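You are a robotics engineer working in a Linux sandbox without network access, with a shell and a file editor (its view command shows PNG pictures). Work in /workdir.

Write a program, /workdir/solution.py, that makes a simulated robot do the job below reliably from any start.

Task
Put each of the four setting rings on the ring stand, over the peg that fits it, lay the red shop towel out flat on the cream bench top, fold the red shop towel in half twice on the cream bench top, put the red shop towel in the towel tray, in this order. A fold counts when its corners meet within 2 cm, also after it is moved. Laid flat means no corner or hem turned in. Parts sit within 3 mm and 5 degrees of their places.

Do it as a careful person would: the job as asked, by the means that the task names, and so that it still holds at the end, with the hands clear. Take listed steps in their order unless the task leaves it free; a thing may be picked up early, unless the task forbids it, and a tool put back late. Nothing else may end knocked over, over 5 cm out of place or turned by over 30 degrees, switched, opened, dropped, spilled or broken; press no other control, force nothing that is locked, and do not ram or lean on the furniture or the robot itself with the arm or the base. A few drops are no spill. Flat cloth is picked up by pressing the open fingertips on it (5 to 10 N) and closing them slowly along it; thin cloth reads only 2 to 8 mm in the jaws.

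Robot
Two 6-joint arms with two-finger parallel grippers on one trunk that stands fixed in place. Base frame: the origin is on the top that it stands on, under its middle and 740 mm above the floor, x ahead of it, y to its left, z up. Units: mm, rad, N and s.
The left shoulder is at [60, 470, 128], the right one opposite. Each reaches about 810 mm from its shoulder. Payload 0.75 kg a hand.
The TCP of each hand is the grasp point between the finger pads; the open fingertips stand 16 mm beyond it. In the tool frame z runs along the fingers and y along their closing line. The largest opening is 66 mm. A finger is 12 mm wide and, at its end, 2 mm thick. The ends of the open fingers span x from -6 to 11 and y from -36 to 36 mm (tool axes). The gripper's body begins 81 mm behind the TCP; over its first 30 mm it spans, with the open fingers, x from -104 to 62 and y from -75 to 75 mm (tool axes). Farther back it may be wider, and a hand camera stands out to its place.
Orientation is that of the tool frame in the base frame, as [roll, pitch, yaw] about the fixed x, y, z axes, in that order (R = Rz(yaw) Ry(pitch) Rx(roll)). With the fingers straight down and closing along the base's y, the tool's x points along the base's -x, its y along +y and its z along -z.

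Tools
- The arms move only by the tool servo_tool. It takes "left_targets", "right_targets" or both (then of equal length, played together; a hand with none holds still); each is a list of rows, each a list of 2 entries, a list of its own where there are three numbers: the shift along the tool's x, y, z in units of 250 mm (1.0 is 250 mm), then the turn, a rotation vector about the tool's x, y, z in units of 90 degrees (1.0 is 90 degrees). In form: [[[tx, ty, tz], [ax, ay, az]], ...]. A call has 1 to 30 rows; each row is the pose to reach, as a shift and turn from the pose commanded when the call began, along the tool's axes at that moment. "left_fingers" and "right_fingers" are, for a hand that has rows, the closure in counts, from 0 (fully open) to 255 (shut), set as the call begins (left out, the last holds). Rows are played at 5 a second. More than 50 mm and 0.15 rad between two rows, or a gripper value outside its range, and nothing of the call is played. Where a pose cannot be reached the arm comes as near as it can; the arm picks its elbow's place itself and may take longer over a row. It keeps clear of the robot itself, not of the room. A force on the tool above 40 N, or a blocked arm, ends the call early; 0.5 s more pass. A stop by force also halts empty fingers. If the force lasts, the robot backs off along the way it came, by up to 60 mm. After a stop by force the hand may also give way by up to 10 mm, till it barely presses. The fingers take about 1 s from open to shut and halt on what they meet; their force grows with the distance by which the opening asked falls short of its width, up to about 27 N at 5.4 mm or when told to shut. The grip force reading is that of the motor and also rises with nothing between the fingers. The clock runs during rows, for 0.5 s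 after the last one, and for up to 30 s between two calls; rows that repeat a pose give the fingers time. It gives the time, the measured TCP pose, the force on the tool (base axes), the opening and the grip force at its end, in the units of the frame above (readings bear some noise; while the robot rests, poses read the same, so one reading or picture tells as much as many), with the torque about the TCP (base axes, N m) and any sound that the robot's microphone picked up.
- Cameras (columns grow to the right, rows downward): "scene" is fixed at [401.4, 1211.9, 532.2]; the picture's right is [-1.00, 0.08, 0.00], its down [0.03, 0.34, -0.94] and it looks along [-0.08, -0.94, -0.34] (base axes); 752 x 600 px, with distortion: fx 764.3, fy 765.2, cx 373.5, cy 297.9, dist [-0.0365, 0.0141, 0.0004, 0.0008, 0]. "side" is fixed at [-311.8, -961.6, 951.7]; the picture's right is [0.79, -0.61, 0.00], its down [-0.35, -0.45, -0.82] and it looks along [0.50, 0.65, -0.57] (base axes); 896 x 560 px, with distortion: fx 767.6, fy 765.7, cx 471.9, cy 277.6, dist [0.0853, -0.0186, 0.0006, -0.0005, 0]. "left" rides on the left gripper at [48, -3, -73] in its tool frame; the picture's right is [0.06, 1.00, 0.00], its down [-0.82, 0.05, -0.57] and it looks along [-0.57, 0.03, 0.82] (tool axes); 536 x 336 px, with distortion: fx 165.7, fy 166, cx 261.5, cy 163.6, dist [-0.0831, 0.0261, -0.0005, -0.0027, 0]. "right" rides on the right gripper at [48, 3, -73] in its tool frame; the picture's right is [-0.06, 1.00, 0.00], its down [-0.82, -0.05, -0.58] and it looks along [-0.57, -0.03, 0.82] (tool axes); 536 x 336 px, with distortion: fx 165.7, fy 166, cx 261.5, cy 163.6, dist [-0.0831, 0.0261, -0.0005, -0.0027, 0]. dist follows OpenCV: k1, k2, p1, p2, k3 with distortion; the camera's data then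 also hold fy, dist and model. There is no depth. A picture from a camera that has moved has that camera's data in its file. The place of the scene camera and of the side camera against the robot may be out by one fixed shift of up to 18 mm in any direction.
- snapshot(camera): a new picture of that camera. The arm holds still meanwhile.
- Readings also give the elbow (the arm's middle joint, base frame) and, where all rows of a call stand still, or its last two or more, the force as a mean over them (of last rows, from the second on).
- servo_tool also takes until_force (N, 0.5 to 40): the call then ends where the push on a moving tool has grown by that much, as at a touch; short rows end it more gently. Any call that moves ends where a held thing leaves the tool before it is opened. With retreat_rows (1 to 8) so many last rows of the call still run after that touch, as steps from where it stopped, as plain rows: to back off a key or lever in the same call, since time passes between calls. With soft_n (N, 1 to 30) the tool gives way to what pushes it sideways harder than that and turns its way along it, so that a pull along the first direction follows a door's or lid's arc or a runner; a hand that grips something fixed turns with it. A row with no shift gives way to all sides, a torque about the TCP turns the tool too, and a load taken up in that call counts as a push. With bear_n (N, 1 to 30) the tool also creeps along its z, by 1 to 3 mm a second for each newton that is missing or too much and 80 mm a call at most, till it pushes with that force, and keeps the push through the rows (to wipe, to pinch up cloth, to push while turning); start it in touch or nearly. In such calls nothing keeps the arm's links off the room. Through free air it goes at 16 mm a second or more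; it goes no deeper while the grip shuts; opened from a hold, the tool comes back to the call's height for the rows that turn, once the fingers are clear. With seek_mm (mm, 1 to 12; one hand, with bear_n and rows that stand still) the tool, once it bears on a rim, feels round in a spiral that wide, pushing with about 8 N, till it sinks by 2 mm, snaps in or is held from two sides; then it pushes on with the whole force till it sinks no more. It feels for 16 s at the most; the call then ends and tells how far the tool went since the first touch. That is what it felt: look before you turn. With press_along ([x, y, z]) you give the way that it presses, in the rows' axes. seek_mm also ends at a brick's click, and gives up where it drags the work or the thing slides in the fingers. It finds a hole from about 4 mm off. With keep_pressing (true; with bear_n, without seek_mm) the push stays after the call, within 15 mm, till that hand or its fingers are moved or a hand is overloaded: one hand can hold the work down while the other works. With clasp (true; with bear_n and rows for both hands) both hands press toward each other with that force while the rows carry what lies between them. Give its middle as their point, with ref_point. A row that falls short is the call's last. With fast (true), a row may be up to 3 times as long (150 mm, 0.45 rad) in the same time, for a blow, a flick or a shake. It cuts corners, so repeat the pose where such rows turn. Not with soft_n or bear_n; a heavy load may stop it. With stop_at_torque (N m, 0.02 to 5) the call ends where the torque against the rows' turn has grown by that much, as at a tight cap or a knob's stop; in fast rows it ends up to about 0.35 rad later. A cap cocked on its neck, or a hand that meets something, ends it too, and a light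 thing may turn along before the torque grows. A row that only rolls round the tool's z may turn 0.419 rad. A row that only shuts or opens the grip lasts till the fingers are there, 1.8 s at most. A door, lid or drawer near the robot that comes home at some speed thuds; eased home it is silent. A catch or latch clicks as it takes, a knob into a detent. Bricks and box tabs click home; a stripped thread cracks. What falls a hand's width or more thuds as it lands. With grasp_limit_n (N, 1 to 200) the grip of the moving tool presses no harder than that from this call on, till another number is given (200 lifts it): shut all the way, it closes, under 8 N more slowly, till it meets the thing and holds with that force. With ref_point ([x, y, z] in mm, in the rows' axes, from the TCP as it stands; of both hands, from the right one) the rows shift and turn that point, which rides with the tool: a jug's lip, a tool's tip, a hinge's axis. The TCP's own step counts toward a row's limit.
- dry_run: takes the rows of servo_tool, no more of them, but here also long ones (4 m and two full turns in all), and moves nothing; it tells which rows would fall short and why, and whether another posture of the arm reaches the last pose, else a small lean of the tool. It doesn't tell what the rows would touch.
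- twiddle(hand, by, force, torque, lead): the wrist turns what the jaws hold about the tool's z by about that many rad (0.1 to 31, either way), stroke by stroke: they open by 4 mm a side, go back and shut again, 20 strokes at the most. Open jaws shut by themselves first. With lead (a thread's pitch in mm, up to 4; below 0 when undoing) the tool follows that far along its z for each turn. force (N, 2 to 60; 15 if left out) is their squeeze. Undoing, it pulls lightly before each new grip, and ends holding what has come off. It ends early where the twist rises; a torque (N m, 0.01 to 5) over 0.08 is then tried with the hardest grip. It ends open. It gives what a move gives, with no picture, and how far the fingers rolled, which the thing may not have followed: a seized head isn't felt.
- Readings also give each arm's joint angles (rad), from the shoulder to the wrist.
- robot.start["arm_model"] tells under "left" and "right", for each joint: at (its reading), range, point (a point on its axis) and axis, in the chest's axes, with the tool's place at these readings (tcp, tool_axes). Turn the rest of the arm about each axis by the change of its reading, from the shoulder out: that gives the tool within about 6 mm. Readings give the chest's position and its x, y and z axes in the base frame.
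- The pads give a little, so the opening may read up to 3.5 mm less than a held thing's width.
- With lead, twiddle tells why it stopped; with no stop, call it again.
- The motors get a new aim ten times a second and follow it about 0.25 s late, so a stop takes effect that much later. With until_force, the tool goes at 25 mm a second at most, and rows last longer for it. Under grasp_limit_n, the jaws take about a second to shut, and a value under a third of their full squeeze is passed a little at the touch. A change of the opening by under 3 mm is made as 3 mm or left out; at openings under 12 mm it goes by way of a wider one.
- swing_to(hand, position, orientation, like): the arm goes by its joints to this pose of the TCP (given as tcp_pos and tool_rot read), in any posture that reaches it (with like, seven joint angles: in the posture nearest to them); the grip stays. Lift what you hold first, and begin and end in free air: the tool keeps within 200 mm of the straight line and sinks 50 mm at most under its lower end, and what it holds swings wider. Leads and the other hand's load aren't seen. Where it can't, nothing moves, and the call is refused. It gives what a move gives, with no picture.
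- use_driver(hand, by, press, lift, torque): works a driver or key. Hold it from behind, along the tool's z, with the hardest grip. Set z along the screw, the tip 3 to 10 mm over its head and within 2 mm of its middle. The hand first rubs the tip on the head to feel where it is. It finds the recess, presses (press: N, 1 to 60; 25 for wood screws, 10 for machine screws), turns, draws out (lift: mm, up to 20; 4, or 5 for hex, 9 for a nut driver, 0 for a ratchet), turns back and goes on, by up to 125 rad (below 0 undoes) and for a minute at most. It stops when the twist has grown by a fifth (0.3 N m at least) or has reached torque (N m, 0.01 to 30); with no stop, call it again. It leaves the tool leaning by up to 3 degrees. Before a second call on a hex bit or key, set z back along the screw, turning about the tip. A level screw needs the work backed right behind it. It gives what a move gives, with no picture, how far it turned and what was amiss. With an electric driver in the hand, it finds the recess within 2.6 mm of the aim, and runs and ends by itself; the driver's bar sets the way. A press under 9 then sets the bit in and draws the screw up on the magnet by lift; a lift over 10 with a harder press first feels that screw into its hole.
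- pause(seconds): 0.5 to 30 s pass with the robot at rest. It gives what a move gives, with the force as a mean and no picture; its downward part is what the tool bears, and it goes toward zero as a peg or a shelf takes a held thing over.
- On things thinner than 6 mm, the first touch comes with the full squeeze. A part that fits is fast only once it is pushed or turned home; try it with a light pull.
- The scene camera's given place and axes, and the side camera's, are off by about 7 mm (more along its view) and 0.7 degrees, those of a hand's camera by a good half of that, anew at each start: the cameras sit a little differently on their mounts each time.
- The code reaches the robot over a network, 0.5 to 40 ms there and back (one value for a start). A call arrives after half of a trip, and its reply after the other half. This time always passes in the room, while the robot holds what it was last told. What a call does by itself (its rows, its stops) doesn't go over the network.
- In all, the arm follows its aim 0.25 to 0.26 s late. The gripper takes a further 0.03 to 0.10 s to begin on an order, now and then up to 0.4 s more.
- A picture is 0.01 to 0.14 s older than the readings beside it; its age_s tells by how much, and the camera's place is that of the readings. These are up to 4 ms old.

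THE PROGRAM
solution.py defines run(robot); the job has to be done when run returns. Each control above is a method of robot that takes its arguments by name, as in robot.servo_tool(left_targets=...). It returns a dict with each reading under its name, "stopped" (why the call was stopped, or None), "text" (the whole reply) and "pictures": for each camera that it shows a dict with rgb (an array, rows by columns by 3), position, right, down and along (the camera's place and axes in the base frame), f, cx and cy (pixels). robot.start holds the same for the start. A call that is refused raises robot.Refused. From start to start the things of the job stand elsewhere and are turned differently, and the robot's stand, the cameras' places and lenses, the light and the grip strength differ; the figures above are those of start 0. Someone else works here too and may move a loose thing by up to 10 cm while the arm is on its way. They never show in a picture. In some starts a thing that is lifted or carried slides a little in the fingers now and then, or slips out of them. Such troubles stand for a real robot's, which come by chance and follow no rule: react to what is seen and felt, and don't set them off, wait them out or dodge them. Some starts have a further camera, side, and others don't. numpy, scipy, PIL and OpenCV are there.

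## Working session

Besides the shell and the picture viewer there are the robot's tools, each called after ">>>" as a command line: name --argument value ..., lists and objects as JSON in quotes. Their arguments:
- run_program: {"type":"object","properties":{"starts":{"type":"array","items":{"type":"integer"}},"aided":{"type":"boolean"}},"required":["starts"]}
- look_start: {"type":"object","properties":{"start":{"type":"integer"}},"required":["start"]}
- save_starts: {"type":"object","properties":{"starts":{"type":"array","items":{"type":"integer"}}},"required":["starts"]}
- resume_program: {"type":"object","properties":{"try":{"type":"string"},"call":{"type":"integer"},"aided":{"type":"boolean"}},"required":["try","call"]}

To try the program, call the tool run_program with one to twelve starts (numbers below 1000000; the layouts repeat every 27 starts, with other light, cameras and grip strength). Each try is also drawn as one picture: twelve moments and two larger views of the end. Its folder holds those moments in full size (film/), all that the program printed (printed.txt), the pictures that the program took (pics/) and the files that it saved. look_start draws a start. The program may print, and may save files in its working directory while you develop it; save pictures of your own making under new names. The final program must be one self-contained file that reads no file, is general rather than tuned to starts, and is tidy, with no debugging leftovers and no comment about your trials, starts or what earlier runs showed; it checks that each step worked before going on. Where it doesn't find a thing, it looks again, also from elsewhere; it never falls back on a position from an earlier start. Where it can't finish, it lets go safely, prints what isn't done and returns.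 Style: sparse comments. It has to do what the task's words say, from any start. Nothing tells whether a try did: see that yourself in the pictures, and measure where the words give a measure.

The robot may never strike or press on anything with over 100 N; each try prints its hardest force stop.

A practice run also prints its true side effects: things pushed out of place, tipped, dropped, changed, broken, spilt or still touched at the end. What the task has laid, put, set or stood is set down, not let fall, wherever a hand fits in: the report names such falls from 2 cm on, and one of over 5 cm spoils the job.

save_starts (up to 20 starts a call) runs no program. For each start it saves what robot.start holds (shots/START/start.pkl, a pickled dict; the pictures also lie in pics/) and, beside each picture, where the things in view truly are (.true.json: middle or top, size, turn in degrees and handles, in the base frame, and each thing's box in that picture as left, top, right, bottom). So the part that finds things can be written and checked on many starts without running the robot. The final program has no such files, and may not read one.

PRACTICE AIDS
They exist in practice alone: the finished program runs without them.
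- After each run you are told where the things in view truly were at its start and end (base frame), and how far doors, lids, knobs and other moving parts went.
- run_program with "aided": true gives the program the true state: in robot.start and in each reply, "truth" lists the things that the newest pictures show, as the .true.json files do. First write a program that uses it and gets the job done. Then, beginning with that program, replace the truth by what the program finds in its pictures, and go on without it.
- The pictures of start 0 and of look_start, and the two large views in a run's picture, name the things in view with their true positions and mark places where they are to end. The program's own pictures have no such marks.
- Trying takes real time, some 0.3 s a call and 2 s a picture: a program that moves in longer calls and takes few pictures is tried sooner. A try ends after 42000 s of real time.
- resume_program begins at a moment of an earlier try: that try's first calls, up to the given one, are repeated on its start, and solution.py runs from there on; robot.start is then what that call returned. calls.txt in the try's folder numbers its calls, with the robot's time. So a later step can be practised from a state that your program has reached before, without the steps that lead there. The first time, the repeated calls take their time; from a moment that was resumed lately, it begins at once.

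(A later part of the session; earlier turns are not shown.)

```bash
cd /workdir && ls && ls src dev && wc -l src/*.py && cat src/a_core.py
```

```text
dev
pics
runs
shots
solution.py
src
start0
dev:
__pycache__
batch.py
build.py
dbg.py
fit.py
fit2.py
go.sh
lay.py
layouts.py
lib.py
mont.py
off.py
play.py
play2.py
see.sh
sfm.py
sol.py
t1.py
t10.py
t11.py
t2.py
t3.py
t4.py
t5.py
t6.py
t7.py
t8.py
t9.py
trace.py
vis.py
x_c1.py
x_c10.py
x_c11.py
x_c12.py
x_c2.py
x_c3.py
x_c4.py
x_c5.py
x_c6.py
x_c7.py
x_c8.py
x_c9.py
x_cal.py
x_f1.py
x_f2.py
x_f3.py
x_f4.py
x_f5.py
x_f6.py
x_r1.py
x_set.py
x_t1.py
x_tmp.py
xlib.py
xlib_old.py

src:
a_core.py
b_calib.py
c_scene.py
d_rings.py
e_shape.py
f_towel.py
  517 src/a_core.py
  116 src/b_calib.py
  317 src/c_scene.py
  279 src/d_rings.py
  116 src/e_shape.py
  384 src/f_towel.py
 1729 total
"""Rings onto their pegs, then spread, fold and stow the shop towel."""
import itertools

import cv2
import numpy as np
from scipy.optimize import least_squares
from scipy.spatial.transform import Rotation

cv2.setNumThreads(1)

HANDS = ("left", "right")
JOINTS = [0, 1, 3, 4, 5, 6]
UP = np.array([0.0, 0.0, 1.0])
OPEN = 66.0
TIP = 16.0
CLEAR = 125.0


class Trouble(Exception):
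    """A step did not work out."""


class Lost(Trouble):
    """A thing is not where it was."""


class Missed(Trouble):
    """The fingers shut on nothing."""


# ---------------------------------------------------------------- geometry

def rot(v):
    return cv2.Rodrigues(np.asarray(v, float))[0]


def rot_y(a):
    c, s = np.cos(a), np.sin(a)
    return np.array([[c, 0, s], [0, 1, 0], [-s, 0, c]])


def rot_z(a):
    c, s = np.cos(a), np.sin(a)
    return np.array([[c, -s, 0], [s, c, 0], [0, 0, 1]])


def turn_of(R):
    return Rotation.from_matrix(R).as_rotvec()


def pose(p, R):
    T = np.eye(4)
    T[:3, :3], T[:3, 3] = R, p
    return T


def invert(T):
    return pose(-T[:3, :3].T @ T[:3, 3], T[:3, :3].T)


def carry(T, points):
    return np.asarray(points, float) @ T[:3, :3].T + T[:3, 3]


def shifted(T, d):
    return pose(T[:3, 3] + d, T[:3, :3])


def blend(A, B, t):
    R = A[:3, :3] @ rot(t * turn_of(A[:3, :3].T @ B[:3, :3]))
    return pose(A[:3, 3] + t * (B[:3, 3] - A[:3, 3]), R)


def gap(A, B):
    """Distance and angle between two poses."""
    c = (np.sum(A[:3, :3] * B[:3, :3]) - 1) / 2
    return norm(A[:3, 3] - B[:3, 3]), np.arccos(np.clip(c, -1, 1))


def norm(v):
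    return np.linalg.norm(v, axis=-1)


def unit(v):
    v = np.asarray(v, float)
    return v / np.maximum(norm(v), 1e-9)[..., None]


def way(a):
    return np.stack([np.cos(a), np.sin(a)], -1)


def bearing(v):
    return np.arctan2(v[..., 1], v[..., 0])


def wrap(a):
    return (a + np.pi) % (2 * np.pi) - np.pi


def across(v):
    return np.stack([-v[..., 1], v[..., 0]], -1)


def at(xy, z):
    xy = np.asarray(xy, float)[..., :2]
    return np.concatenate([xy, np.broadcast_to(z, xy.shape[:-1])[..., None]], -1)


def frame(place):
    """The pose of a thing that stands at (x, y, turn)."""
    return pose(at(place, 0.0), rot_z(place[2]))


def compass(n):
    return way(np.arange(n) * 2 * np.pi / n)


def attitude(heading, lean=0.0, toward=None):
    """Fingers down, camera facing `heading`, fingers leaning by `lean` to `toward`."""
    toward = heading if toward is None else toward
    return rot_z(toward) @ rot_y(-lean) @ rot_z(heading - toward) @ np.diag([-1.0, 1.0, -1.0])


# ---------------------------------------------------------------- arms

class Arm:
    """Kinematics of one arm, its calibration and what it was last told."""

    def __init__(self, name, start):
        model = start["arm_model"][name]
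        points = np.array(model["point"])[JOINTS]
        q = np.array(model["at"])[JOINTS]
        self.name = name
        self.limits = np.array(model["range"])[JOINTS]
        self.sign = np.sign(model["axis"][0][2])
        self.shoulder = points[1] + start["chest position"]
        self.upper = (rot_z(self.sign * q[0]) @ rot_y(q[1])).T @ (points[2] - points[1]) * [1, 0, 1]
        self.fore = norm(points[4] - points[2])
        self.hand = norm(np.array(model["tcp"]) - points[4])
        self.rest = pose(self.shoulder * [1, 1, 0] + [260, 0, 280], attitude(0.0))
        self.offset = np.zeros(6)
        self.mount_given = None
        self.mount_error = np.eye(4)
        self.read(start)
        self.forget_command()

    def read(self, reply):
        R = Rotation.from_euler("xyz", reply[self.name + "_tool_rot"]).as_matrix()
        self.reading = pose(reply[self.name + "_tcp_pos"], R)
        self.q = self.joints(self.reading)
        self.force = np.array(reply.get(self.name + "_mean force", reply[self.name + "_contact_force"]))
        self.width = reply[self.name + "_gripper_width"]

    def forget_command(self):
        self.command = self.q - (self.play(self.q, 1) + self.play(self.q, -1)) / 2
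        self.in_step = False

    def tool(self, q):
        base = rot_z(self.sign * q[0])
        elbow = base @ rot_y(q[1] + q[2])
        R = elbow @ rot_z(self.sign * q[3]) @ rot_y(q[4]) @ rot_z(self.sign * q[5])
        p = self.shoulder + base @ rot_y(q[1]) @ self.upper + elbow[:, 2] * self.fore + R[:, 2] * self.hand
        return pose(p, R)

    def joints(self, T):
        w = T[:3, 3] - self.hand * T[:3, 2] - self.shoulder
        a, b, d = norm(self.upper), self.fore, norm(w)
        crank = np.arctan2(self.upper[0], self.upper[2])
        bend = np.arccos(np.clip((d * d - a * a - b * b) / (2 * a * b), -1, 1))
        slope = np.arctan2(np.hypot(w[0], w[1]), w[2]) - np.arctan2(b * np.sin(bend), a + b * np.cos(bend))
        swing = np.arctan2(w[1], w[0])
        R = (rot_z(swing) @ rot_y(slope + bend)).T @ T[:3, :3]
        roll, pitch = np.arctan2(R[1, 2], R[0, 2]), np.arccos(np.clip(R[2, 2], -1, 1))
        spin = np.arctan2(R[2, 1], -R[2, 0])
        return np.array([self.sign * swing, slope - crank, bend + crank, self.sign * roll, pitch, self.sign * spin])

    def stretch(self, T):
        return norm(T[:3, 3] - self.hand * T[:3, 2] - self.shoulder)

    def reaches(self, T, stretch=586.0):
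        if not 170 < self.stretch(T) < stretch:
            return False
        q = self.joints(T)
        inside = np.all(q > self.limits[:, 0] + 0.1) and np.all(q < self.limits[:, 1] - [0.1, 0.05, 0.1, 0.1, 0.1, 0.15])
        return bool(inside and q[4] > 0.15 and abs(q[3]) < 1.9)

    def play(self, q, direction):
        """How far each joint stays off its command after moving that way."""
        out = norm((rot_y(q[1]) @ self.upper + rot_y(q[1] + q[2])[:, 2] * self.fore)[:1])
        rising = np.array([-3.0, 2.0, -1.0, -3.0, -4.0, -4.0])
        falling = np.array([3.0, 0.085 * out, 16.0, 3.0, 4.0, 4.0])
        return np.where(np.asarray(direction) > 0, rising, falling) / 1000

    @property
    def true(self):
        return self.tool(self.q + self.offset)

    @property
    def mount(self):
        return self.mount_given @ self.mount_error

    def outward(self, p):
        return bearing(np.asarray(p, float)[:2] - self.shoulder[:2])

    def span(self, p):
        return norm(np.asarray(p, float)[..., :2] - self.shoulder[:2])


class Rig:
    """Moves and pictures, all in calibrated poses."""

    def __init__(self, robot):
        self.robot = robot
        self.arms = {h: Arm(h, robot.start) for h in HANDS}
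        self.stopped = None
        for h, arm in self.arms.items():
            arm.mount_given = invert(arm.reading) @ View(robot.start["pictures"][h]).T

    def call(self, tool, **arguments):
        reply = getattr(self.robot, tool)(**arguments)
        for arm in self.arms.values():
            arm.read(reply)
        self.stopped = reply["stopped"]
        return reply

    def pause(self, seconds=0.5):
        self.call("pause", seconds=seconds)

    def look(self, hand):
        view = View(self.robot.snapshot(camera=hand)["pictures"][hand])
        view.arm = arm = self.arms[hand]
        view.q = arm.joints(view.T @ invert(arm.mount_given))
        view.width = arm.width
        view.place()
        dbg_view(view)  #DBG
        return view

    def send(self, paths, widths=None, **options):
        """Play joint commands as rows."""
        rows = max(len(p) for p in paths.values())
        paths = {h: list(p) + [p[-1]] * (rows - len(p)) for h, p in paths.items()}
        for first in range(0, rows, 30):
            arguments = dict(options)
            for h, path in paths.items():
                arm = self.arms[h]
                back = invert(arm.tool(arm.command))
                steps = [back @ arm.tool(q) for q in path[first:first + 30]]
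                arguments[h + "_targets"] = [
                    [(D[:3, 3] / 250).tolist(), (turn_of(D[:3, :3]) / (np.pi / 2)).tolist()] for D in steps]
                if widths and h in widths:
                    arguments[h + "_fingers"] = int(round(255 * (1 - np.clip(widths[h] / OPEN, 0, 1))))
            self.call("servo_tool", **arguments)
            for h, path in paths.items():
                self.arms[h].command = path[first:first + 30][-1]
                if self.stopped or "bear_n" in options:
                    self.arms[h].forget_command()
            if self.stopped:
                raise Trouble(self.stopped)

    def follow(self, paths, rest=1, **options):
        """Follow true joint paths, leading each joint by its play."""
        commands = {}
        for h, path in paths.items():
            arm = self.arms[h]
            last, lag, commands[h] = arm.q, arm.q - arm.command, []
            for q in path:
                q = q - arm.offset
                step = q - last
                room = np.minimum(4 * np.abs(step), 0.02)
                lag = lag + np.clip(arm.play(q, step) - lag, -room, room)
                commands[h].append(q - lag)
                last = q
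            commands[h] += commands[h][-1:] * rest
        self.send(self.within_row_limits(commands), **options)

    def within_row_limits(self, commands):
        rows = max(len(p) for p in commands.values())
        paths = {h: [self.arms[h].command] + p + p[-1:] * (rows - len(p)) for h, p in commands.items()}
        out = {h: [] for h in paths}
        for k in range(rows):
            gaps = [gap(self.arms[h].tool(p[k]), self.arms[h].tool(p[k + 1])) for h, p in paths.items()]
            n = int(max(max(d / 47, a / 0.14) for d, a in gaps)) + 1
            for h, p in paths.items():
                out[h] += [p[k] + (p[k + 1] - p[k]) * (i + 1) / n for i in range(n)]
        return out

    def move(self, goals, step=30.0, **options):
        """Straight moves through one pose or a list of poses a hand, the hands in time."""
        goals = {h: [self.arms[h].true] + (g if isinstance(g, list) else [g]) for h, g in goals.items()}
        paths = {h: [] for h in goals}
        for k in range(len(next(iter(goals.values()))) - 1):
            gaps = [gap(g[k], g[k + 1]) for g in goals.values()]
            n = int(max(max(d / step, a / 0.11) for d, a in gaps)) + 1
            for h, g in goals.items():
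                paths[h] += [self.arms[h].joints(blend(g[k], g[k + 1], (i + 1) / n)) for i in range(n)]
        self.follow(paths, **options)

    def travel(self, goals, floor=0.0, step=42.0, **options):
        """Go by the joints, rising to `floor` first and coming down from it last."""
        routes = {}
        for h, goal in goals.items():
            arm = self.arms[h]
            routes[h] = [arm.true, self.raised(arm, arm.true, floor), self.raised(arm, goal, floor), goal]
        if not all(self.arms[h].in_step for h in goals):
            self.move({h: r[1] for h, r in routes.items()})
            for h in goals:
                self.get_in_step(h)
                routes[h][0] = routes[h][1] = self.arms[h].true
        paths = {h: [] for h in goals}
        for k in range(3):
            ends = {h: [self.arms[h].joints(T) for T in r[k:k + 2]] for h, r in routes.items()}
            size = max(max(gap(r[k], r[k + 1])[0] / step, np.abs(ends[h][1] - ends[h][0]).max() / 0.125)
                       for h, r in routes.items())
            n = int(np.ceil(size - 0.05))
            for h, (a, b) in ends.items():
                for i in range(n):
                    t = (i + 1) / n
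                    on_line = self.arms[h].joints(blend(routes[h][k], routes[h][k + 1], t))
                    paths[h].append(a + (b - a) * t if k == 1 else on_line)
        if not next(iter(paths.values())):
            paths = {h: [self.arms[h].joints(goal)] for h, goal in goals.items()}
        self.follow(paths, **options)

    @staticmethod
    def raised(arm, T, z):
        """The pose lifted to height z, drawn toward the shoulder as far as reach demands."""
        if T[2, 3] >= z:
            return T
        T = pose(at(T[:3, 3], z), T[:3, :3])
        for _ in range(40):
            if arm.stretch(T) < 598:
                break
            T = shifted(T, -5 * at(way(arm.outward(T[:3, 3])), 0))
        return T

    def get_in_step(self, hand, goal=None):
        """Rows count from the commanded pose, which only an absolute move makes known."""
        arm = self.arms[hand]
        if goal is None and arm.in_step:
            return
        q = arm.command
        if goal is not None:
            q = arm.joints(goal) - arm.offset
            q = q - arm.play(q, q - arm.q)
        T = arm.tool(q)
        try:
            self.call("swing_to", hand=hand, position=T[:3, 3].tolist(), like=np.insert(q, 2, 0.0).tolist(),
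                      orientation=Rotation.from_matrix(T[:3, :3]).as_euler("xyz").tolist())
        except self.robot.Refused:
            dbg('swing refused')  #DBG
            return None if goal is None else self.move({hand: goal}, step=10)
        arm.command, arm.in_step = q, True
        if self.stopped:
            arm.forget_command()
            raise Trouble(self.stopped)

    def creep(self, hand, goals):
        """Go through close-set poses one call each, learning the joints' play on the way."""
        arm, joint, extra = self.arms[hand], np.arange(6), np.zeros((2, 6))
        for goal in goals:
            q = arm.joints(goal) - arm.offset
            step = q - arm.q
            moving, side = np.abs(step) * [450, 450, 380, 200, 200, 60] > 0.25, (step > 0).astype(int)
            lag, expected = arm.q - arm.command, arm.play(q, step)
            command = np.where(moving, q - expected - extra[side, joint], arm.command)
            n = int(gap(arm.true, goal)[0] / 6) + 1
            first = arm.command + np.where(moving, lag - expected - extra[side, joint], 0) * 0.7
            rows = [first + (command - first) * (k + 1) / n for k in range(n)]
            self.send(self.within_row_limits({hand: rows + rows[-1:]}))
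            extra[side, joint] = np.where(moving, arm.q - arm.command - expected, extra[side, joint])
            dbg('    creep', arm.true[:3, 3] - goal[:3, 3], np.degrees(gap(arm.true, goal)[1]), 'F', arm.force)  #DBG

    def grip(self, widths, rows=5, **options):
        self.send({h: [self.arms[h].command] * rows for h in widths}, widths, **options)

    def press(self, hand, force, wiggle=0.0):
        """Bear straight down, circling a little if asked."""
        arm = self.arms[hand]
        T, t = arm.tool(arm.command), np.linspace(0, 1, 19 if wiggle else 4)
        circle = at(way(5 * np.pi * t) * wiggle * np.minimum(1, 3 * np.minimum(t, 1 - t))[:, None], 0)
        self.send({hand: [arm.joints(shifted(T, d)) for d in circle]}, bear_n=force, press_along=(-T[2, :3]).tolist())

    def make_room(self, hand):
        """Send the other arm to its resting place."""
        for h, arm in self.arms.items():
            if h != hand and gap(arm.true, arm.rest)[0] > 40:
                self.travel({h: arm.rest}, floor=CLEAR, rest=0)


# ---------------------------------------------------------------- pictures

class View:
    """One picture with its camera."""

    def __init__(self, picture):
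        self.rgb = np.ascontiguousarray(picture["rgb"])
        self.K = np.array([[picture["f"], 0, picture["cx"]],
                           [0, picture.get("fy", picture["f"]), picture["cy"]], [0, 0, 1.0]])
        self.dist = np.array(picture.get("dist", np.zeros(5)), float)
        u, _, v = np.linalg.svd(np.array([picture["right"], picture["down"], picture["along"]], float).T)
        self.T = pose(picture["position"], u @ v)
        self.arm = self.q = self.width = self.tool = self.bench = None

    def place(self):
        self.tool = self.arm.tool(self.q + self.arm.offset)
        self.T = self.tool @ self.arm.mount

    @property
    def eye(self):
        return self.T[:3, 3]

    def project(self, points):
        c = (np.asarray(points, np.float32) - self.eye.astype(np.float32)) @ self.T[:3, :3].astype(np.float32)
        z = np.maximum(c[..., 2], 1e-3)
        x, y = c[..., 0] / z, c[..., 1] / z
        lost = (x * x + y * y > 6) | (z < 1)
        x, y = np.where(lost, 0, x), np.where(lost, 0, y)
        r = x * x + y * y
        k1, k2, p1, p2, k3 = self.dist.tolist()
        g = 1 + r * (k1 + r * (k2 + r * k3))
        u = (x * g + 2 * p1 * x * y + p2 * (r + 2 * x * x)) * float(self.K[0, 0]) + float(self.K[0, 2])
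        v = (y * g + p1 * (r + 2 * y * y) + 2 * p2 * x * y) * float(self.K[1, 1]) + float(self.K[1, 2])
        return np.stack([np.where(lost, -999, u), np.where(lost, -999, v)], -1)

    def rays(self, pixels):
        pixels = np.asarray(pixels, float)
        n = cv2.undistortPointsIter(pixels.reshape(-1, 1, 2), self.K, self.dist, None, None, (3, 20, 1e-6))
        return at(n.reshape(pixels.shape), 1.0) @ self.T[:3, :3].T

    def hit(self, pixels, z=0.0):
        d = self.rays(pixels)
        return self.eye + d * ((z - self.eye[2]) / np.minimum(d[..., 2], -1e-3))[..., None]

    def sample(self, image, points, outside=0):
        uv = self.project(points)
        flat = uv if uv.ndim == 3 else uv.reshape(1, -1, 2)
        out = cv2.remap(image, flat, None, cv2.INTER_LINEAR, borderValue=(outside,) * 4)
        return out.reshape(uv.shape[:-1] + image.shape[2:])

    def grain(self, points):
        """Size on the bench of one pixel, in mm."""
        depth = np.abs((points - self.eye) @ self.T[:3, 2])
        return depth / self.K[0, 0] * np.sqrt(depth / self.eye[2])

    def tones(self, blur=0.7):
        """Log brightness, redness and blueness against the bench's own colour."""
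        log = np.log(cv2.GaussianBlur(self.rgb.astype(np.float32), (0, 0), blur) + 6)
        tone = np.stack([log.mean(2), log[..., 0] - log[..., 1], log[..., 2] - log[..., 1]], -1)
        if self.bench is None:
            t = tone[::4, ::4].reshape(-1, 3)
            h, w = tone.shape[:2]
            p = self.hit(np.stack(np.meshgrid(np.arange(0, w, 4), np.arange(0, h, 4)), -1).reshape(-1, 2))
            pale = (np.abs(t[:, 1]) < 0.25) & (np.abs(t[:, 2] + 0.15) < 0.35) & (t[:, 0] > np.log(60))
            near = pale & (p[:, 0] > 0) & (p[:, 0] < 660) & (np.abs(p[:, 1]) < 530)
            chosen = t[near] if near.sum() > 100 else t[pale] if pale.any() else t
            self.bench = np.median(chosen, 0)
        return tone - self.bench

    def unhidden(self, blur=0.7):
        """The tones, unknown where the robot hides the scene."""
        tone = self.tones(blur)
        light, red, blue = np.moveaxis(self.tones(1.3), -1, 0)
        dark = (np.abs(red) < 0.2) & (np.abs(blue) < 0.35) & ((light < -1.25) | (light < -0.6) & (blue > 0.045))
        labels = cv2.connectedComponents(dark.astype(np.uint8))[1]
        rim = np.unique(np.r_[labels[0], labels[-1], labels[:, 0], labels[:, -1]])
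        tone[grow(grow(np.isin(labels, rim[rim > 0]), 6), -3)] = np.nan
        return tone

    def cover(self, points):
        """Mask of the hull of some points in the picture."""
        hull = cv2.convexHull(np.round(self.project(points)).astype(np.int32).reshape(-1, 2))
        return cv2.fillConvexPoly(np.zeros(self.rgb.shape[:2], np.uint8), hull, 1) > 0


class Grid:
    """A regular raster over the bench; rows run along x and columns along y."""

    def __init__(self, low, high, cell):
        self.low, self.cell = np.array(low, float), cell
        axes = [np.arange(a, b, cell, dtype=np.float32) for a, b in zip(low, high)]
        self.xy = np.stack(np.meshgrid(*axes, indexing="ij"), -1)
        self.shape = self.xy.shape[:2]

    def points(self, z=0.0):
        return at(self.xy, z).astype(np.float32)

    def place(self, index):
        return self.low + np.asarray(index, float) * self.cell

    def value(self, image, xy, outside=0):
        index = ((np.asarray(xy)[..., 1::-1] - self.low[::-1]) / self.cell).astype(np.float32)
        flat = index if index.ndim == 3 else index.reshape(1, -1, 2)
        out = cv2.remap(np.asarray(image, np.float32), flat, None, cv2.INTER_LINEAR, borderValue=(outside,) * 4)
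        return out.reshape(index.shape[:-1] + image.shape[2:])

    def polygon(self, corners):
        mask = np.zeros(self.shape, np.uint8)
        index = (np.asarray(corners)[:, 1::-1] - self.low[::-1]) / self.cell
        return cv2.fillPoly(mask, [np.round(index * 16).astype(np.int32)], 1, shift=4) > 0


def blur(image, sigma):
    return cv2.GaussianBlur(np.asarray(image, np.float32), (0, 0), sigma)


def grow(mask, radius):
    """Dilate, or erode for a negative radius."""
    disc = cv2.getStructuringElement(cv2.MORPH_ELLIPSE, (2 * abs(radius) + 1,) * 2)
    return (cv2.dilate if radius > 0 else cv2.erode)(mask.astype(np.uint8), disc) > 0


def largest(mask):
    n, labels, stats, _ = cv2.connectedComponentsWithStats(mask.astype(np.uint8))
    return labels == 1 + np.argmax(stats[1:, cv2.CC_STAT_AREA]) if n > 1 else mask
```

```bash
cd /workdir && cat src/b_calib.py src/c_scene.py
```

```text
# ---------------------------------------------------------------- self-calibration

# TCP (y as for the left arm), heading, lean and the way of the lean
SURVEY = [((330, 500, 270), 0.0, 0.0, 0.0), ((490, 440, 250), -0.1, 0.2, -0.1),
          ((470, 200, 260), 0.0, 0.25, -0.5), ((400, 60, 220), 0.2, 0.35, -0.9),
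          ((300, 40, 240), -1.0, 0.2, -1.0), ((260, 150, 320), -1.1, -0.2, -1.1),
          ((230, 120, 170), -2.3, 0.0, 0.0), ((330, 130, 150), -0.6, 0.35, -2.0),
          ((340, 200, 190), 1.0, 0.2, 0.8), ((250, 260, 280), 0.0, -0.1, 0.0)]


def speckle(view, grid):
    """The bench's fine pattern as seen from above, and where it is seen."""
    tone = view.tones(1.2)
    light = tone[..., 0]
    slope = np.hypot(cv2.Sobel(light, cv2.CV_32F, 1, 0), cv2.Sobel(light, cv2.CV_32F, 0, 1)) / 8
    bare = (norm(tone[..., 1:]) < 0.09) & (light > -0.75) & (slope < 0.022) & (view.rgb.max(2) < 252)
    points = grid.points()
    layers = np.dstack([blur(np.log(view.rgb.mean(2) + 5), 0.6), grow(bare, -2)]).astype(np.float32)
    top = view.sample(layers, points)
    seen = ((top[..., 1] > 0.99) & (view.grain(points) < 4)).astype(np.float32)

    def mean(image, sigma):
        return blur(image * seen, sigma) / (blur(seen, sigma) + 1e-6)

    band = (mean(top[..., 0], 1.0) - mean(top[..., 0], 3.5)) * seen
    return np.clip(band / (np.sqrt(mean(band * band, 7)) + 1e-3), -2.5, 2.5), seen


def match_speckle(first, second, search, half=16, stride=18):
    """Raster indices of patches of one top view and of their matches in another."""
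    (a, seen_a), (b, seen_b) = first, second
    shared = cv2.blur(seen_a * seen_b, (2 * half + 1,) * 2)
    r = half + search
    found = []
    for i, j in np.argwhere(shared[r:-r:stride, r:-r:stride] > 0.65) * stride + r:
        patch = a[i - half:i + half + 1, j - half:j + half + 1]
        score = cv2.matchTemplate(b[i - r:i + r + 1, j - r:j + r + 1], patch, cv2.TM_CCORR) / patch.size
        _, best, _, (x, y) = cv2.minMaxLoc(score)
        if best < 0.3 or not (0 < x < 2 * search and 0 < y < 2 * search):
            continue
        dy, dx = [0.5 * (p - n) / (p - 2 * best + n - 1e-9)
                  for p, n in (score[[y - 1, y + 1], x], score[y, [x - 1, x + 1]])]
        score[max(0, y - 3):y + 4, max(0, x - 3):x + 4] = 0
        if score.max() < 0.8 * best:
            found.append([[i, j], [i + y + dy - search, j + x + dx - search]])
    return np.array(found).reshape(-1, 2, 2)


def calibrate(arms, views):
    """Fit joint offsets and camera mounts so that all views agree on the bench's pattern."""
    grid = Grid((0, -680), (740, 680), 2.0)
    spread = np.tile([0.04] * 6 + [6.0] * 3 + [0.005] * 3, 2)

    def adopt(x):
        for arm, p in zip(arms.values(), (x * spread).reshape(2, 12)):
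            arm.offset, arm.mount_error = p[:6], pose(p[6:9], rot(p[9:]))
        for view in views:
            view.place()

    def misfit(x):
        adopt(x)
        T = np.array([view.T for view in views])
        A, B = T[pairs[:, 0]], T[pairs[:, 1]]
        d = np.einsum("nij,nj->ni", A[:, :3, :3], rays[:, 0])
        p = A[:, :3, 3] - d * (A[:, 2, 3] / d[:, 2])[:, None]
        c = np.einsum("nji,nj->ni", B[:, :3, :3], p - B[:, :3, 3])
        return (c[:, :2] / c[:, 2:] - rays[:, 1, :2]) * views[0].K[0, 0]

    x = np.zeros(24)
    adopt(x)
    for search, scales in ((28, (12, 5, 2)), (14, (4, 1.5)), (4, (1.0, 0.6))):
        tops = [speckle(view, grid) for view in views]
        pairs, rays = [], []
        for i, j in itertools.combinations(range(len(views)), 2):
            for ends in at(grid.place(match_speckle(tops[i], tops[j], search)), 0):
                c = np.array([carry(invert(views[k].T), p) for k, p in zip((i, j), ends)])
                pairs.append((i, j))
                rays.append(c / c[:, 2:])
        if len(pairs) < 40:
            return False
        pairs, rays = np.array(pairs), np.array(rays)
        for scale in scales:
            for _ in range(2):
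                weight = 1 / np.hypot(scale, norm(misfit(x)))[:, None]
                x = least_squares(lambda p: np.r_[(misfit(p) * weight).ravel(), 2 * p], x, max_nfev=3).x
        error = norm(misfit(x))
        dbg('calib', search, len(error), 'median', np.median(error), 'good', np.mean(error < 1.2))  #DBG
    across = np.array([views[i].arm is not views[j].arm for i, j in pairs])
    dbg('across', np.sum(across & (error < 1.2)), (x * spread).reshape(2, 12) * ([1000] * 6 + [1] * 3 + [1000] * 3))  #DBG
    return np.sum(error < 1.2) > 200 and np.sum(across & (error < 1.2)) > 25


def survey(rig, rise=0.0):
    """Pictures of the whole bench from both hands, one arm at a time."""
    views = []
    rig.travel({h: arm.rest for h, arm in rig.arms.items()}, floor=200)
    for hand, arm in rig.arms.items():
        side = np.sign(arm.shoulder[1])
        mounts, taken = [], []
        for (x, y, z), heading, lean, toward in SURVEY:
            goal = pose([x, side * y, z + rise], attitude(side * heading, lean, side * toward))
            rig.travel({hand: goal}, rest=0)
            rig.pause()
            taken.append(rig.look(hand))
            mounts.append(invert(arm.reading) @ arm.tool(taken[-1].q))
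        rig.travel({hand: arm.rest}, rest=0)
        # the mount as given, freed from the readings' noise
        drift = pose(np.median([T[:3, 3] for T in mounts], 0), rot(np.median([turn_of(T[:3, :3]) for T in mounts], 0)))
        arm.mount_given = drift @ arm.mount_given
        for view in taken:
            view.q = arm.joints(arm.tool(view.q) @ invert(drift))
            view.place()
        views += taken
    return views


# ---------------------------------------------------------------- the things on the bench

RINGS = ("tiny", "small", "middle", "large")
OUTER = np.array([16.0, 19.0, 23.0, 27.0])
BORE = np.array([4.0, 7.0, 10.0, 14.0])
PEG_AT = np.array([-92.0, -40.0, 18.0, 84.0])
RING_HIGH, BASE_HIGH, PEG_HIGH, TRAY_HIGH, HEAP_HIGH = 16.0, 20.0, 42.0, 30.0, 85.0
STAND_HALF = np.array([120.0, 34.0])
TRAY_HALF = np.array([117.5, 117.5])

BRIGHT, STEEL, BROWN, BLUE = np.eye(4)


def traits(tone):
    """How bright, steely, brown and blue each place is; each steps by about 1 at a thing's edge."""
    light, red, blue = np.moveaxis(tone, -1, 0)
    steel = np.clip(6 * (blue - red), -0.3, 1.2) * np.clip((0.45 - blue) / 0.15, 0, 1)
    return np.stack([1.2 * light, steel, 1.6 * (red - blue), 0.8 * (blue - red)], -1)


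def is_red(tone):
    return tone[..., 1] + tone[..., 2] - np.maximum(tone[..., 2] - 0.15, 0) * 2 > 0.36


def top_view(views, grid, z):
    """The tones at height z, each place from the views that show it best."""
    points = grid.points(z)
    total, weights = 0.0, 1e-12
    for view in views:
        tone = view.sample(view.unhidden(), points, np.nan)
        weight = np.isfinite(tone[..., :1]) / np.maximum(view.grain(points), 0.3)[..., None] ** 6
        total, weights = total + np.nan_to_num(tone) * weight, weights + weight
    return (total / weights).astype(np.float32), weights[..., 0] > 1e-6


def fit_outline(views, outline, place, spread, reaches, hide=None):
    """Snap a modelled outline to the edges in the pictures; gives the place and how well it agrees."""
    place, spread = np.array(place, float), np.array(spread, float)
    tones = [traits(view.unhidden(0.6)) for view in views]
    for view, tone in zip(views, tones):
        if hide is not None:
            tone[view.cover(hide)] = np.nan
    agree, seen = 0, 1
    for reach in reaches:
        rows, seen = [], 1
        for view, tone in zip(views, tones):
            points, normals, weights = outline(view.eye, place)
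            grain = view.grain(points)
            t = np.linspace(-1, 1, 41) * (reach + 1.5 * grain[:, None])
            profile = view.sample(tone, points[:, None] + at(normals, 0)[:, None] * t[..., None], np.nan)
            profile = np.einsum("ntc,nc->nt", profile, weights)
            k = int(np.clip(1.3 * np.median(grain / (t[:, 1] - t[:, 0])), 1, 10))
            fall = np.nan_to_num(profile[:, :-2 * k] - profile[:, 2 * k:])
            ridge = np.maximum(fall - 0.75 * fall.max(1, keepdims=True), 0) + 1e-9
            offset = np.sum(ridge * t[:, k:-k], 1) / ridge.sum(1)
            visible = np.isfinite(profile[:, 20]) & (grain < 4)
            sight, slopes = points - view.eye, []
            for nudge in np.diag(spread):
                d = (outline(view.eye, place + 1e-4 * nudge)[0] - points) / 1e-4
                slopes.append(np.sum(normals * (d - sight * d[:, 2:] / sight[:, 2:])[:, :2], 1))
            rows.append(np.column_stack(slopes + [offset, 0.3 + 0.35 * grain])[visible & (fall.max(1) > 0.18)])
            seen += visible.sum()
        rows = np.vstack(rows)
        if len(rows) < 8:
            return place, 0, 0.0
        slopes, offset, noise = rows[:, :-2], rows[:, -2], rows[:, -1]
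        step = np.zeros(len(place))
        for scale in (reach, reach / 2, reach / 4, reach / 4):
            weight = 1 / noise / np.hypot(1, (offset - slopes @ step) / max(scale, 0.7))
            A = slopes * weight[:, None]
            step = np.linalg.solve(A.T @ A + np.eye(len(place)), A.T @ (offset * weight))
        place = place + step * spread
        agree = np.sum(np.abs(offset - slopes @ step) < 1.6 * noise + 0.2)
    return place, agree, agree / seen


def box_outline(eye, place, half, high, weights):
    points, normals = [], []
    for normal in np.round(compass(4)):
        reach = np.abs(across(normal)) @ half - 6
        edge = carry(frame(place), at(normal * half + np.outer(np.arange(-reach, reach, 9), across(normal)), 0))
        normal = frame(place)[:2, :2] @ normal
        points.append(at(edge, 0.0 if (eye - edge[0])[:2] @ normal > 0 else high))
        normals.append(np.tile(normal, (len(edge), 1)))
    points = np.vstack(points)
    return points, np.vstack(normals), np.tile(weights, (len(points), 1))


def tray_outline(eye, place):
    return box_outline(eye, place, TRAY_HALF, TRAY_HIGH, BLUE)


def pegs_of(stand):
    return stand[:2] + np.outer(PEG_AT, way(stand[2]))


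def stand_outline(eye, place, seated=()):
    parts = [box_outline(eye, place, STAND_HALF - 0.7, BASE_HIGH, BROWN - BRIGHT / 4)]
    normals = compass(24)
    for i, centre in enumerate(pegs_of(place)):
        radius, high = (OUTER[i], BASE_HIGH + RING_HIGH) if i in seated else (BORE[i], PEG_HIGH - 2)
        weights = BROWN if i in seated else (BROWN - BRIGHT) / 2
        facing = (eye[:2] - centre) @ normals.T > radius
        points = at(centre + radius * normals, np.where(facing, BASE_HIGH, high))
        parts.append((points, -normals, np.tile(weights, (len(points), 1))))
    return [np.vstack(p) for p in zip(*parts)]


def fit_ring(view, i, centre, reaches=(3, 1.5, 1.5)):
    """Refine the middle of a ring's top face; also gives the share of its edges that is there."""
    normals = compass(36)
    edges = at(np.vstack([(OUTER[i] - 0.3) * normals, (BORE[i] - 0.3) * normals]), 0)

    def outline(eye, place):
        return at(place, centre[2]) + edges, np.vstack([normals, -normals]), np.repeat([STEEL, BRIGHT], len(normals), 0)

    place, agree, share = fit_outline([view], outline, centre[:2], (5, 5), reaches)
    return at(place, centre[2]), share * (agree > 15)


def fit_held_ring(view, i, centre):
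    """The top face's middle of a ring between the fingers, whatever lies behind it, and how distinct it is."""
    light = view.tones(0.8)[..., 0]
    slope = np.dstack([cv2.Sobel(light, cv2.CV_32F, 1, 0), cv2.Sobel(light, cv2.CV_32F, 0, 1)]) / 8
    shifts = np.stack(np.meshgrid(*[np.arange(-15, 15.1, 0.3)] * 2), -1).reshape(-1, 1, 2)
    score = 0.0
    for radius, signed in ((OUTER[i] - 0.3, False), (BORE[i] - 0.2, True)):
        pixels = view.project(centre + at(radius * compass(40), 0))
        normals = unit(across(np.roll(pixels, -1, 0) - np.roll(pixels, 1, 0)))
        normals *= np.sign(np.sum(normals * (pixels - pixels.mean(0))))
        rise = np.sum(cv2.remap(slope, (pixels + shifts).astype(np.float32), None, cv2.INTER_LINEAR) * normals, -1)
        score = score + np.sqrt(np.maximum(rise, 0) if signed else np.abs(rise)).mean(1)
    sight = unit(view.rays(view.project(centre) + shifts[score.argmax(), 0]))
    return view.eye + sight * norm(centre - view.eye), score.max() / np.median(score)


def ring_likeness(tone, cell):
    """For each size, how much each place of a top view looks like that ring."""
    steel = np.clip(traits(tone) @ STEEL, 0, 1) * (tone[..., 0] > -1.2)
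    light = np.clip(tone[..., 0], -1.3, 0.1)
    span = np.arange(-int(34 / cell), int(34 / cell) + 1) * cell
    r = np.hypot(*np.meshgrid(span, span))

    def mean(image, inner, outer):
        kernel = np.clip(np.minimum(r - inner, outer - r) / cell + 0.5, 0, 1)
        return cv2.filter2D(image.astype(np.float32), -1, kernel / kernel.sum())

    scores = []
    for outer, bore in zip(OUTER, BORE):
        face = mean(steel, outer - 4, outer - 0.5) - mean(steel, outer + 1, outer + 4.5)
        hole = mean(light, bore + 0.5, bore + 3.5) - mean(light, bore - 3.5, bore - 0.5)
        scores.append(np.sqrt(np.maximum(face, 0) * np.clip(hole / 0.5, 0, 1)) * mean(steel, bore + 2, outer - 2))
    return np.array(scores)


def spot_rings(views, grid, allowed, z=RING_HIGH):
    """Places that look like rings, each with its likeness to the four sizes."""
    tone, seen = top_view(views, grid, z)
    scores = ring_likeness(tone, grid.cell) * (allowed & seen)
    found = []
    for _ in range(6):
        i, j = np.unravel_index(scores.max(0).argmax(), grid.shape)
        if scores[:, i, j].max() < 0.2:
            break
        near = norm(grid.xy - grid.xy[i, j])
        found.append((at(grid.xy[i, j], z), scores[:, near < 5].max(1)))
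        scores[:, near < 28] = 0
    return found


def rectangle_of(grid, mask):
    """Middle, direction of the long side and the two lengths of a blob."""
    (x, y), (a, b), turn = cv2.minAreaRect(grid.xy[mask])
    return np.array([x, y, np.radians(turn) + (0 if a > b else np.pi / 2)]), max(a, b), min(a, b)


def box_gap(points, place, half, high):
    local = np.abs(carry(invert(frame(place)), points)[..., :2]) - half
    return solid_gap(np.concatenate([local, points[..., 2:] - high], -1))


def post_gap(points, centre, radius, high):
    return solid_gap(np.stack([norm(points[..., :2] - centre[:2]) - radius, points[..., 2] - high], -1))


def solid_gap(d):
    return norm(np.maximum(d, 0)) + np.minimum(d.max(-1), 0)


def hand_points(width):
    """Points on the outside of a hand, in its tool frame."""
    points = [(x, side * (width / 2 + y), TIP - s)
              for s in (0, 5, 11, 18, 27, 40, 60, 80) for side in (1, -1)
              for x in (-6 - 0.15 * s, 0, 6 + 0.3 * s) for y in (0, min(2 + 0.42 * s, 34))]
    points += itertools.product((-35, 35), (-75, -38, 0, 38, 75), (-81, -111))
    points += [(x, y, z) for x, z in ((-70, -85), (-104, -85), (-125, -115), (-100, -140)) for y in (-25, 25)]
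    points += [(x, y, z) for x, z in ((52, -70), (62, -81), (64, -110)) for y in (-15, 15)]
    points += itertools.product((-40, 40), (-40, 40), (-150, -200))
    return np.array(points, float)


class World:
    """Where things were last seen."""

    def __init__(self, arms):
        self.bases = [arm.shoulder[:2] for arm in arms.values()]
        self.low = self.high = self.tray = self.stand = self.heap = None
        self.rings, self.seated = {}, set()

    def on_bench(self, xy, margin=0.0):
        xy = np.asarray(xy)[..., :2]
        return np.all((xy > self.low + margin) & (xy < self.high - margin), -1)

    def robot_gap(self, points):
        gaps = [post_gap(points, np.zeros(2), 58, 170), post_gap(points, np.zeros(2), 28, 2000)]
        for base in self.bases:
            gaps += [post_gap(points, base, 135, 25), post_gap(points, base, 95, 200)]
        return np.min(gaps, 0)

    def gap(self, points, skip=()):
        """Distance of points from all that stands on or behind the bench."""
        gaps = [self.robot_gap(points), self.high[0] + 15 - points[..., 0]]
        if "tray" not in skip:
            gaps.append(box_gap(points, self.tray, TRAY_HALF, TRAY_HIGH))
        if "stand" not in skip:
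            gaps.append(box_gap(points, self.stand, STAND_HALF, BASE_HIGH))
        for i, peg in enumerate(pegs_of(self.stand)):
            if ("peg", i) not in skip:
                gaps.append(post_gap(points, peg, BORE[i], PEG_HIGH))
            if i in self.seated and ("peg", i) not in skip:
                gaps.append(post_gap(points, peg, OUTER[i], BASE_HIGH + RING_HIGH))
        gaps += [post_gap(points, p, OUTER[i], p[2]) for i, p in self.rings.items() if ("ring", i) not in skip]
        if self.heap is not None and "towel" not in skip:
            gaps += [post_gap(points, p, 14, p[2]) for p in self.heap]
        return np.min(gaps, 0)

    def read(self, views):
        """Find everything in pictures of the whole bench; gives the names of what is missing."""
        grid = Grid((-60, -760), (800, 760), 2.0)
        tone, seen = top_view(views, grid, 0.0)
        bare = seen & (norm(tone[..., 1:]) < 0.06) & (tone[..., 0] > -0.7)
        bare = largest(grow(grow(bare, 4), -9))
        rows, columns = np.flatnonzero(bare.sum(1) > 200), np.flatnonzero(bare.sum(0) > 80)
        if len(rows) < 200 or len(columns) < 400:
            return ["bench"]
        self.low = grid.place([0, columns[0] - 5])
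        self.high = grid.place([rows[-1] + 5, columns[-1] + 5])
        grid = Grid(self.low, self.high, 1.5)
        free = self.robot_gap(grid.points(5.0)) > 0
        tone, _ = top_view(views, grid, BASE_HIGH)
        missing = [name for name, found in (("tray", self.find_tray(views, grid, tone)),
                                            ("stand", self.find_stand(views, grid, tone))) if not found]
        if "stand" not in missing:
            free &= box_gap(grid.points(5.0), self.stand, STAND_HALF, BASE_HIGH) > 0
        self.find_heap(grid, tone)
        self.name_rings(spot_rings(views, grid, free))
        return missing + [RINGS[i] + " ring" for i in range(4) if i not in self.rings and i not in self.seated]

    def around(self, centre, half, cell):
        return Grid(np.maximum(centre[:2] - half, self.low), np.minimum(centre[:2] + half, self.high), cell)

    def read_rings(self, view, centre):
        """Note the rings near a place; gives the sizes seen."""
        grid, sizes = self.around(centre, 170, 1.0), set()
        free = (self.robot_gap(grid.points(5.0)) > 0) & (view.grain(grid.points()) < 3)
        for top, _ in spot_rings([view], grid, free):
            fits = [fit_ring(view, i, top) for i in range(4)]
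            i = int(np.argmax([share for _, share in fits]))
            dbg('ring at', top, [round(share, 2) for _, share in fits])  #DBG
            if fits[i][1] > 0.6 and i not in sizes | self.seated:
                self.rings[i] = fits[i][0]
                sizes.add(i)
        return sizes

    def find_tray(self, views, grid, tone):
        blue = largest(grow(grow(traits(tone) @ BLUE > 0.5, -1), 4))
        if blue.sum() * grid.cell ** 2 < 15000:
            return False
        rough = rectangle_of(grid, blue)[0]
        place, agree, _ = fit_outline(views, tray_outline, rough, (5, 5, 0.1), (25, 12, 5, 3))
        if agree > 35:
            self.tray = place
        return agree > 35

    def find_stand(self, views, grid, tone):
        brown = largest(grow(grow((tone[..., 1] > 0.17) & (tone[..., 2] < -0.08), 2), -4))
        if brown.sum() * grid.cell ** 2 < 3000:
            return False
        rough = rectangle_of(grid, brown)[0]
        fits = [self.fit_stand(views, rough + [*(shift * way(rough[2])), turn], (14, 7, 3, 2))
                for turn in (0, np.pi) for shift in (0, -25, 25)]
        place, agree, share = max(fits, key=lambda fit: fit[1])
        if share > 0.4:
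            self.stand = place
        return share > 0.4

    def fit_stand(self, views, place, reaches, hide=None):
        near = sorted(views, key=lambda view: norm(view.eye - at(place, 0)))[:6]
        return fit_outline(near, lambda eye, p: stand_outline(eye, p, self.seated), place, (5, 5, 0.1), reaches, hide)

    def find_heap(self, grid, tone):
        """The towel as a set of posts, higher toward its middle."""
        red = largest(grow(is_red(tone), -2))
        self.heap = None
        if red.sum() * grid.cell ** 2 > 4000:
            depth = cv2.distanceTransform(red.astype(np.uint8), cv2.DIST_L2, 5) * grid.cell
            every = np.s_[::int(20 / grid.cell), ::int(20 / grid.cell)]
            self.heap = at(grid.xy[every], np.minimum(40 + 2 * depth[every], HEAP_HIGH))[red[every]]

    def name_rings(self, found):
        loose = [i for i in range(4) if i not in self.seated]
        found = found + [(None, np.zeros(4))] * len(loose)
        best = max(itertools.permutations(range(len(found)), len(loose)),
                   key=lambda order: sum(found[k][1][i] for i, k in zip(loose, order)))
        self.rings = {i: found[k][0] for i, k in zip(loose, best) if found[k][1][i] > 0.2}
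```

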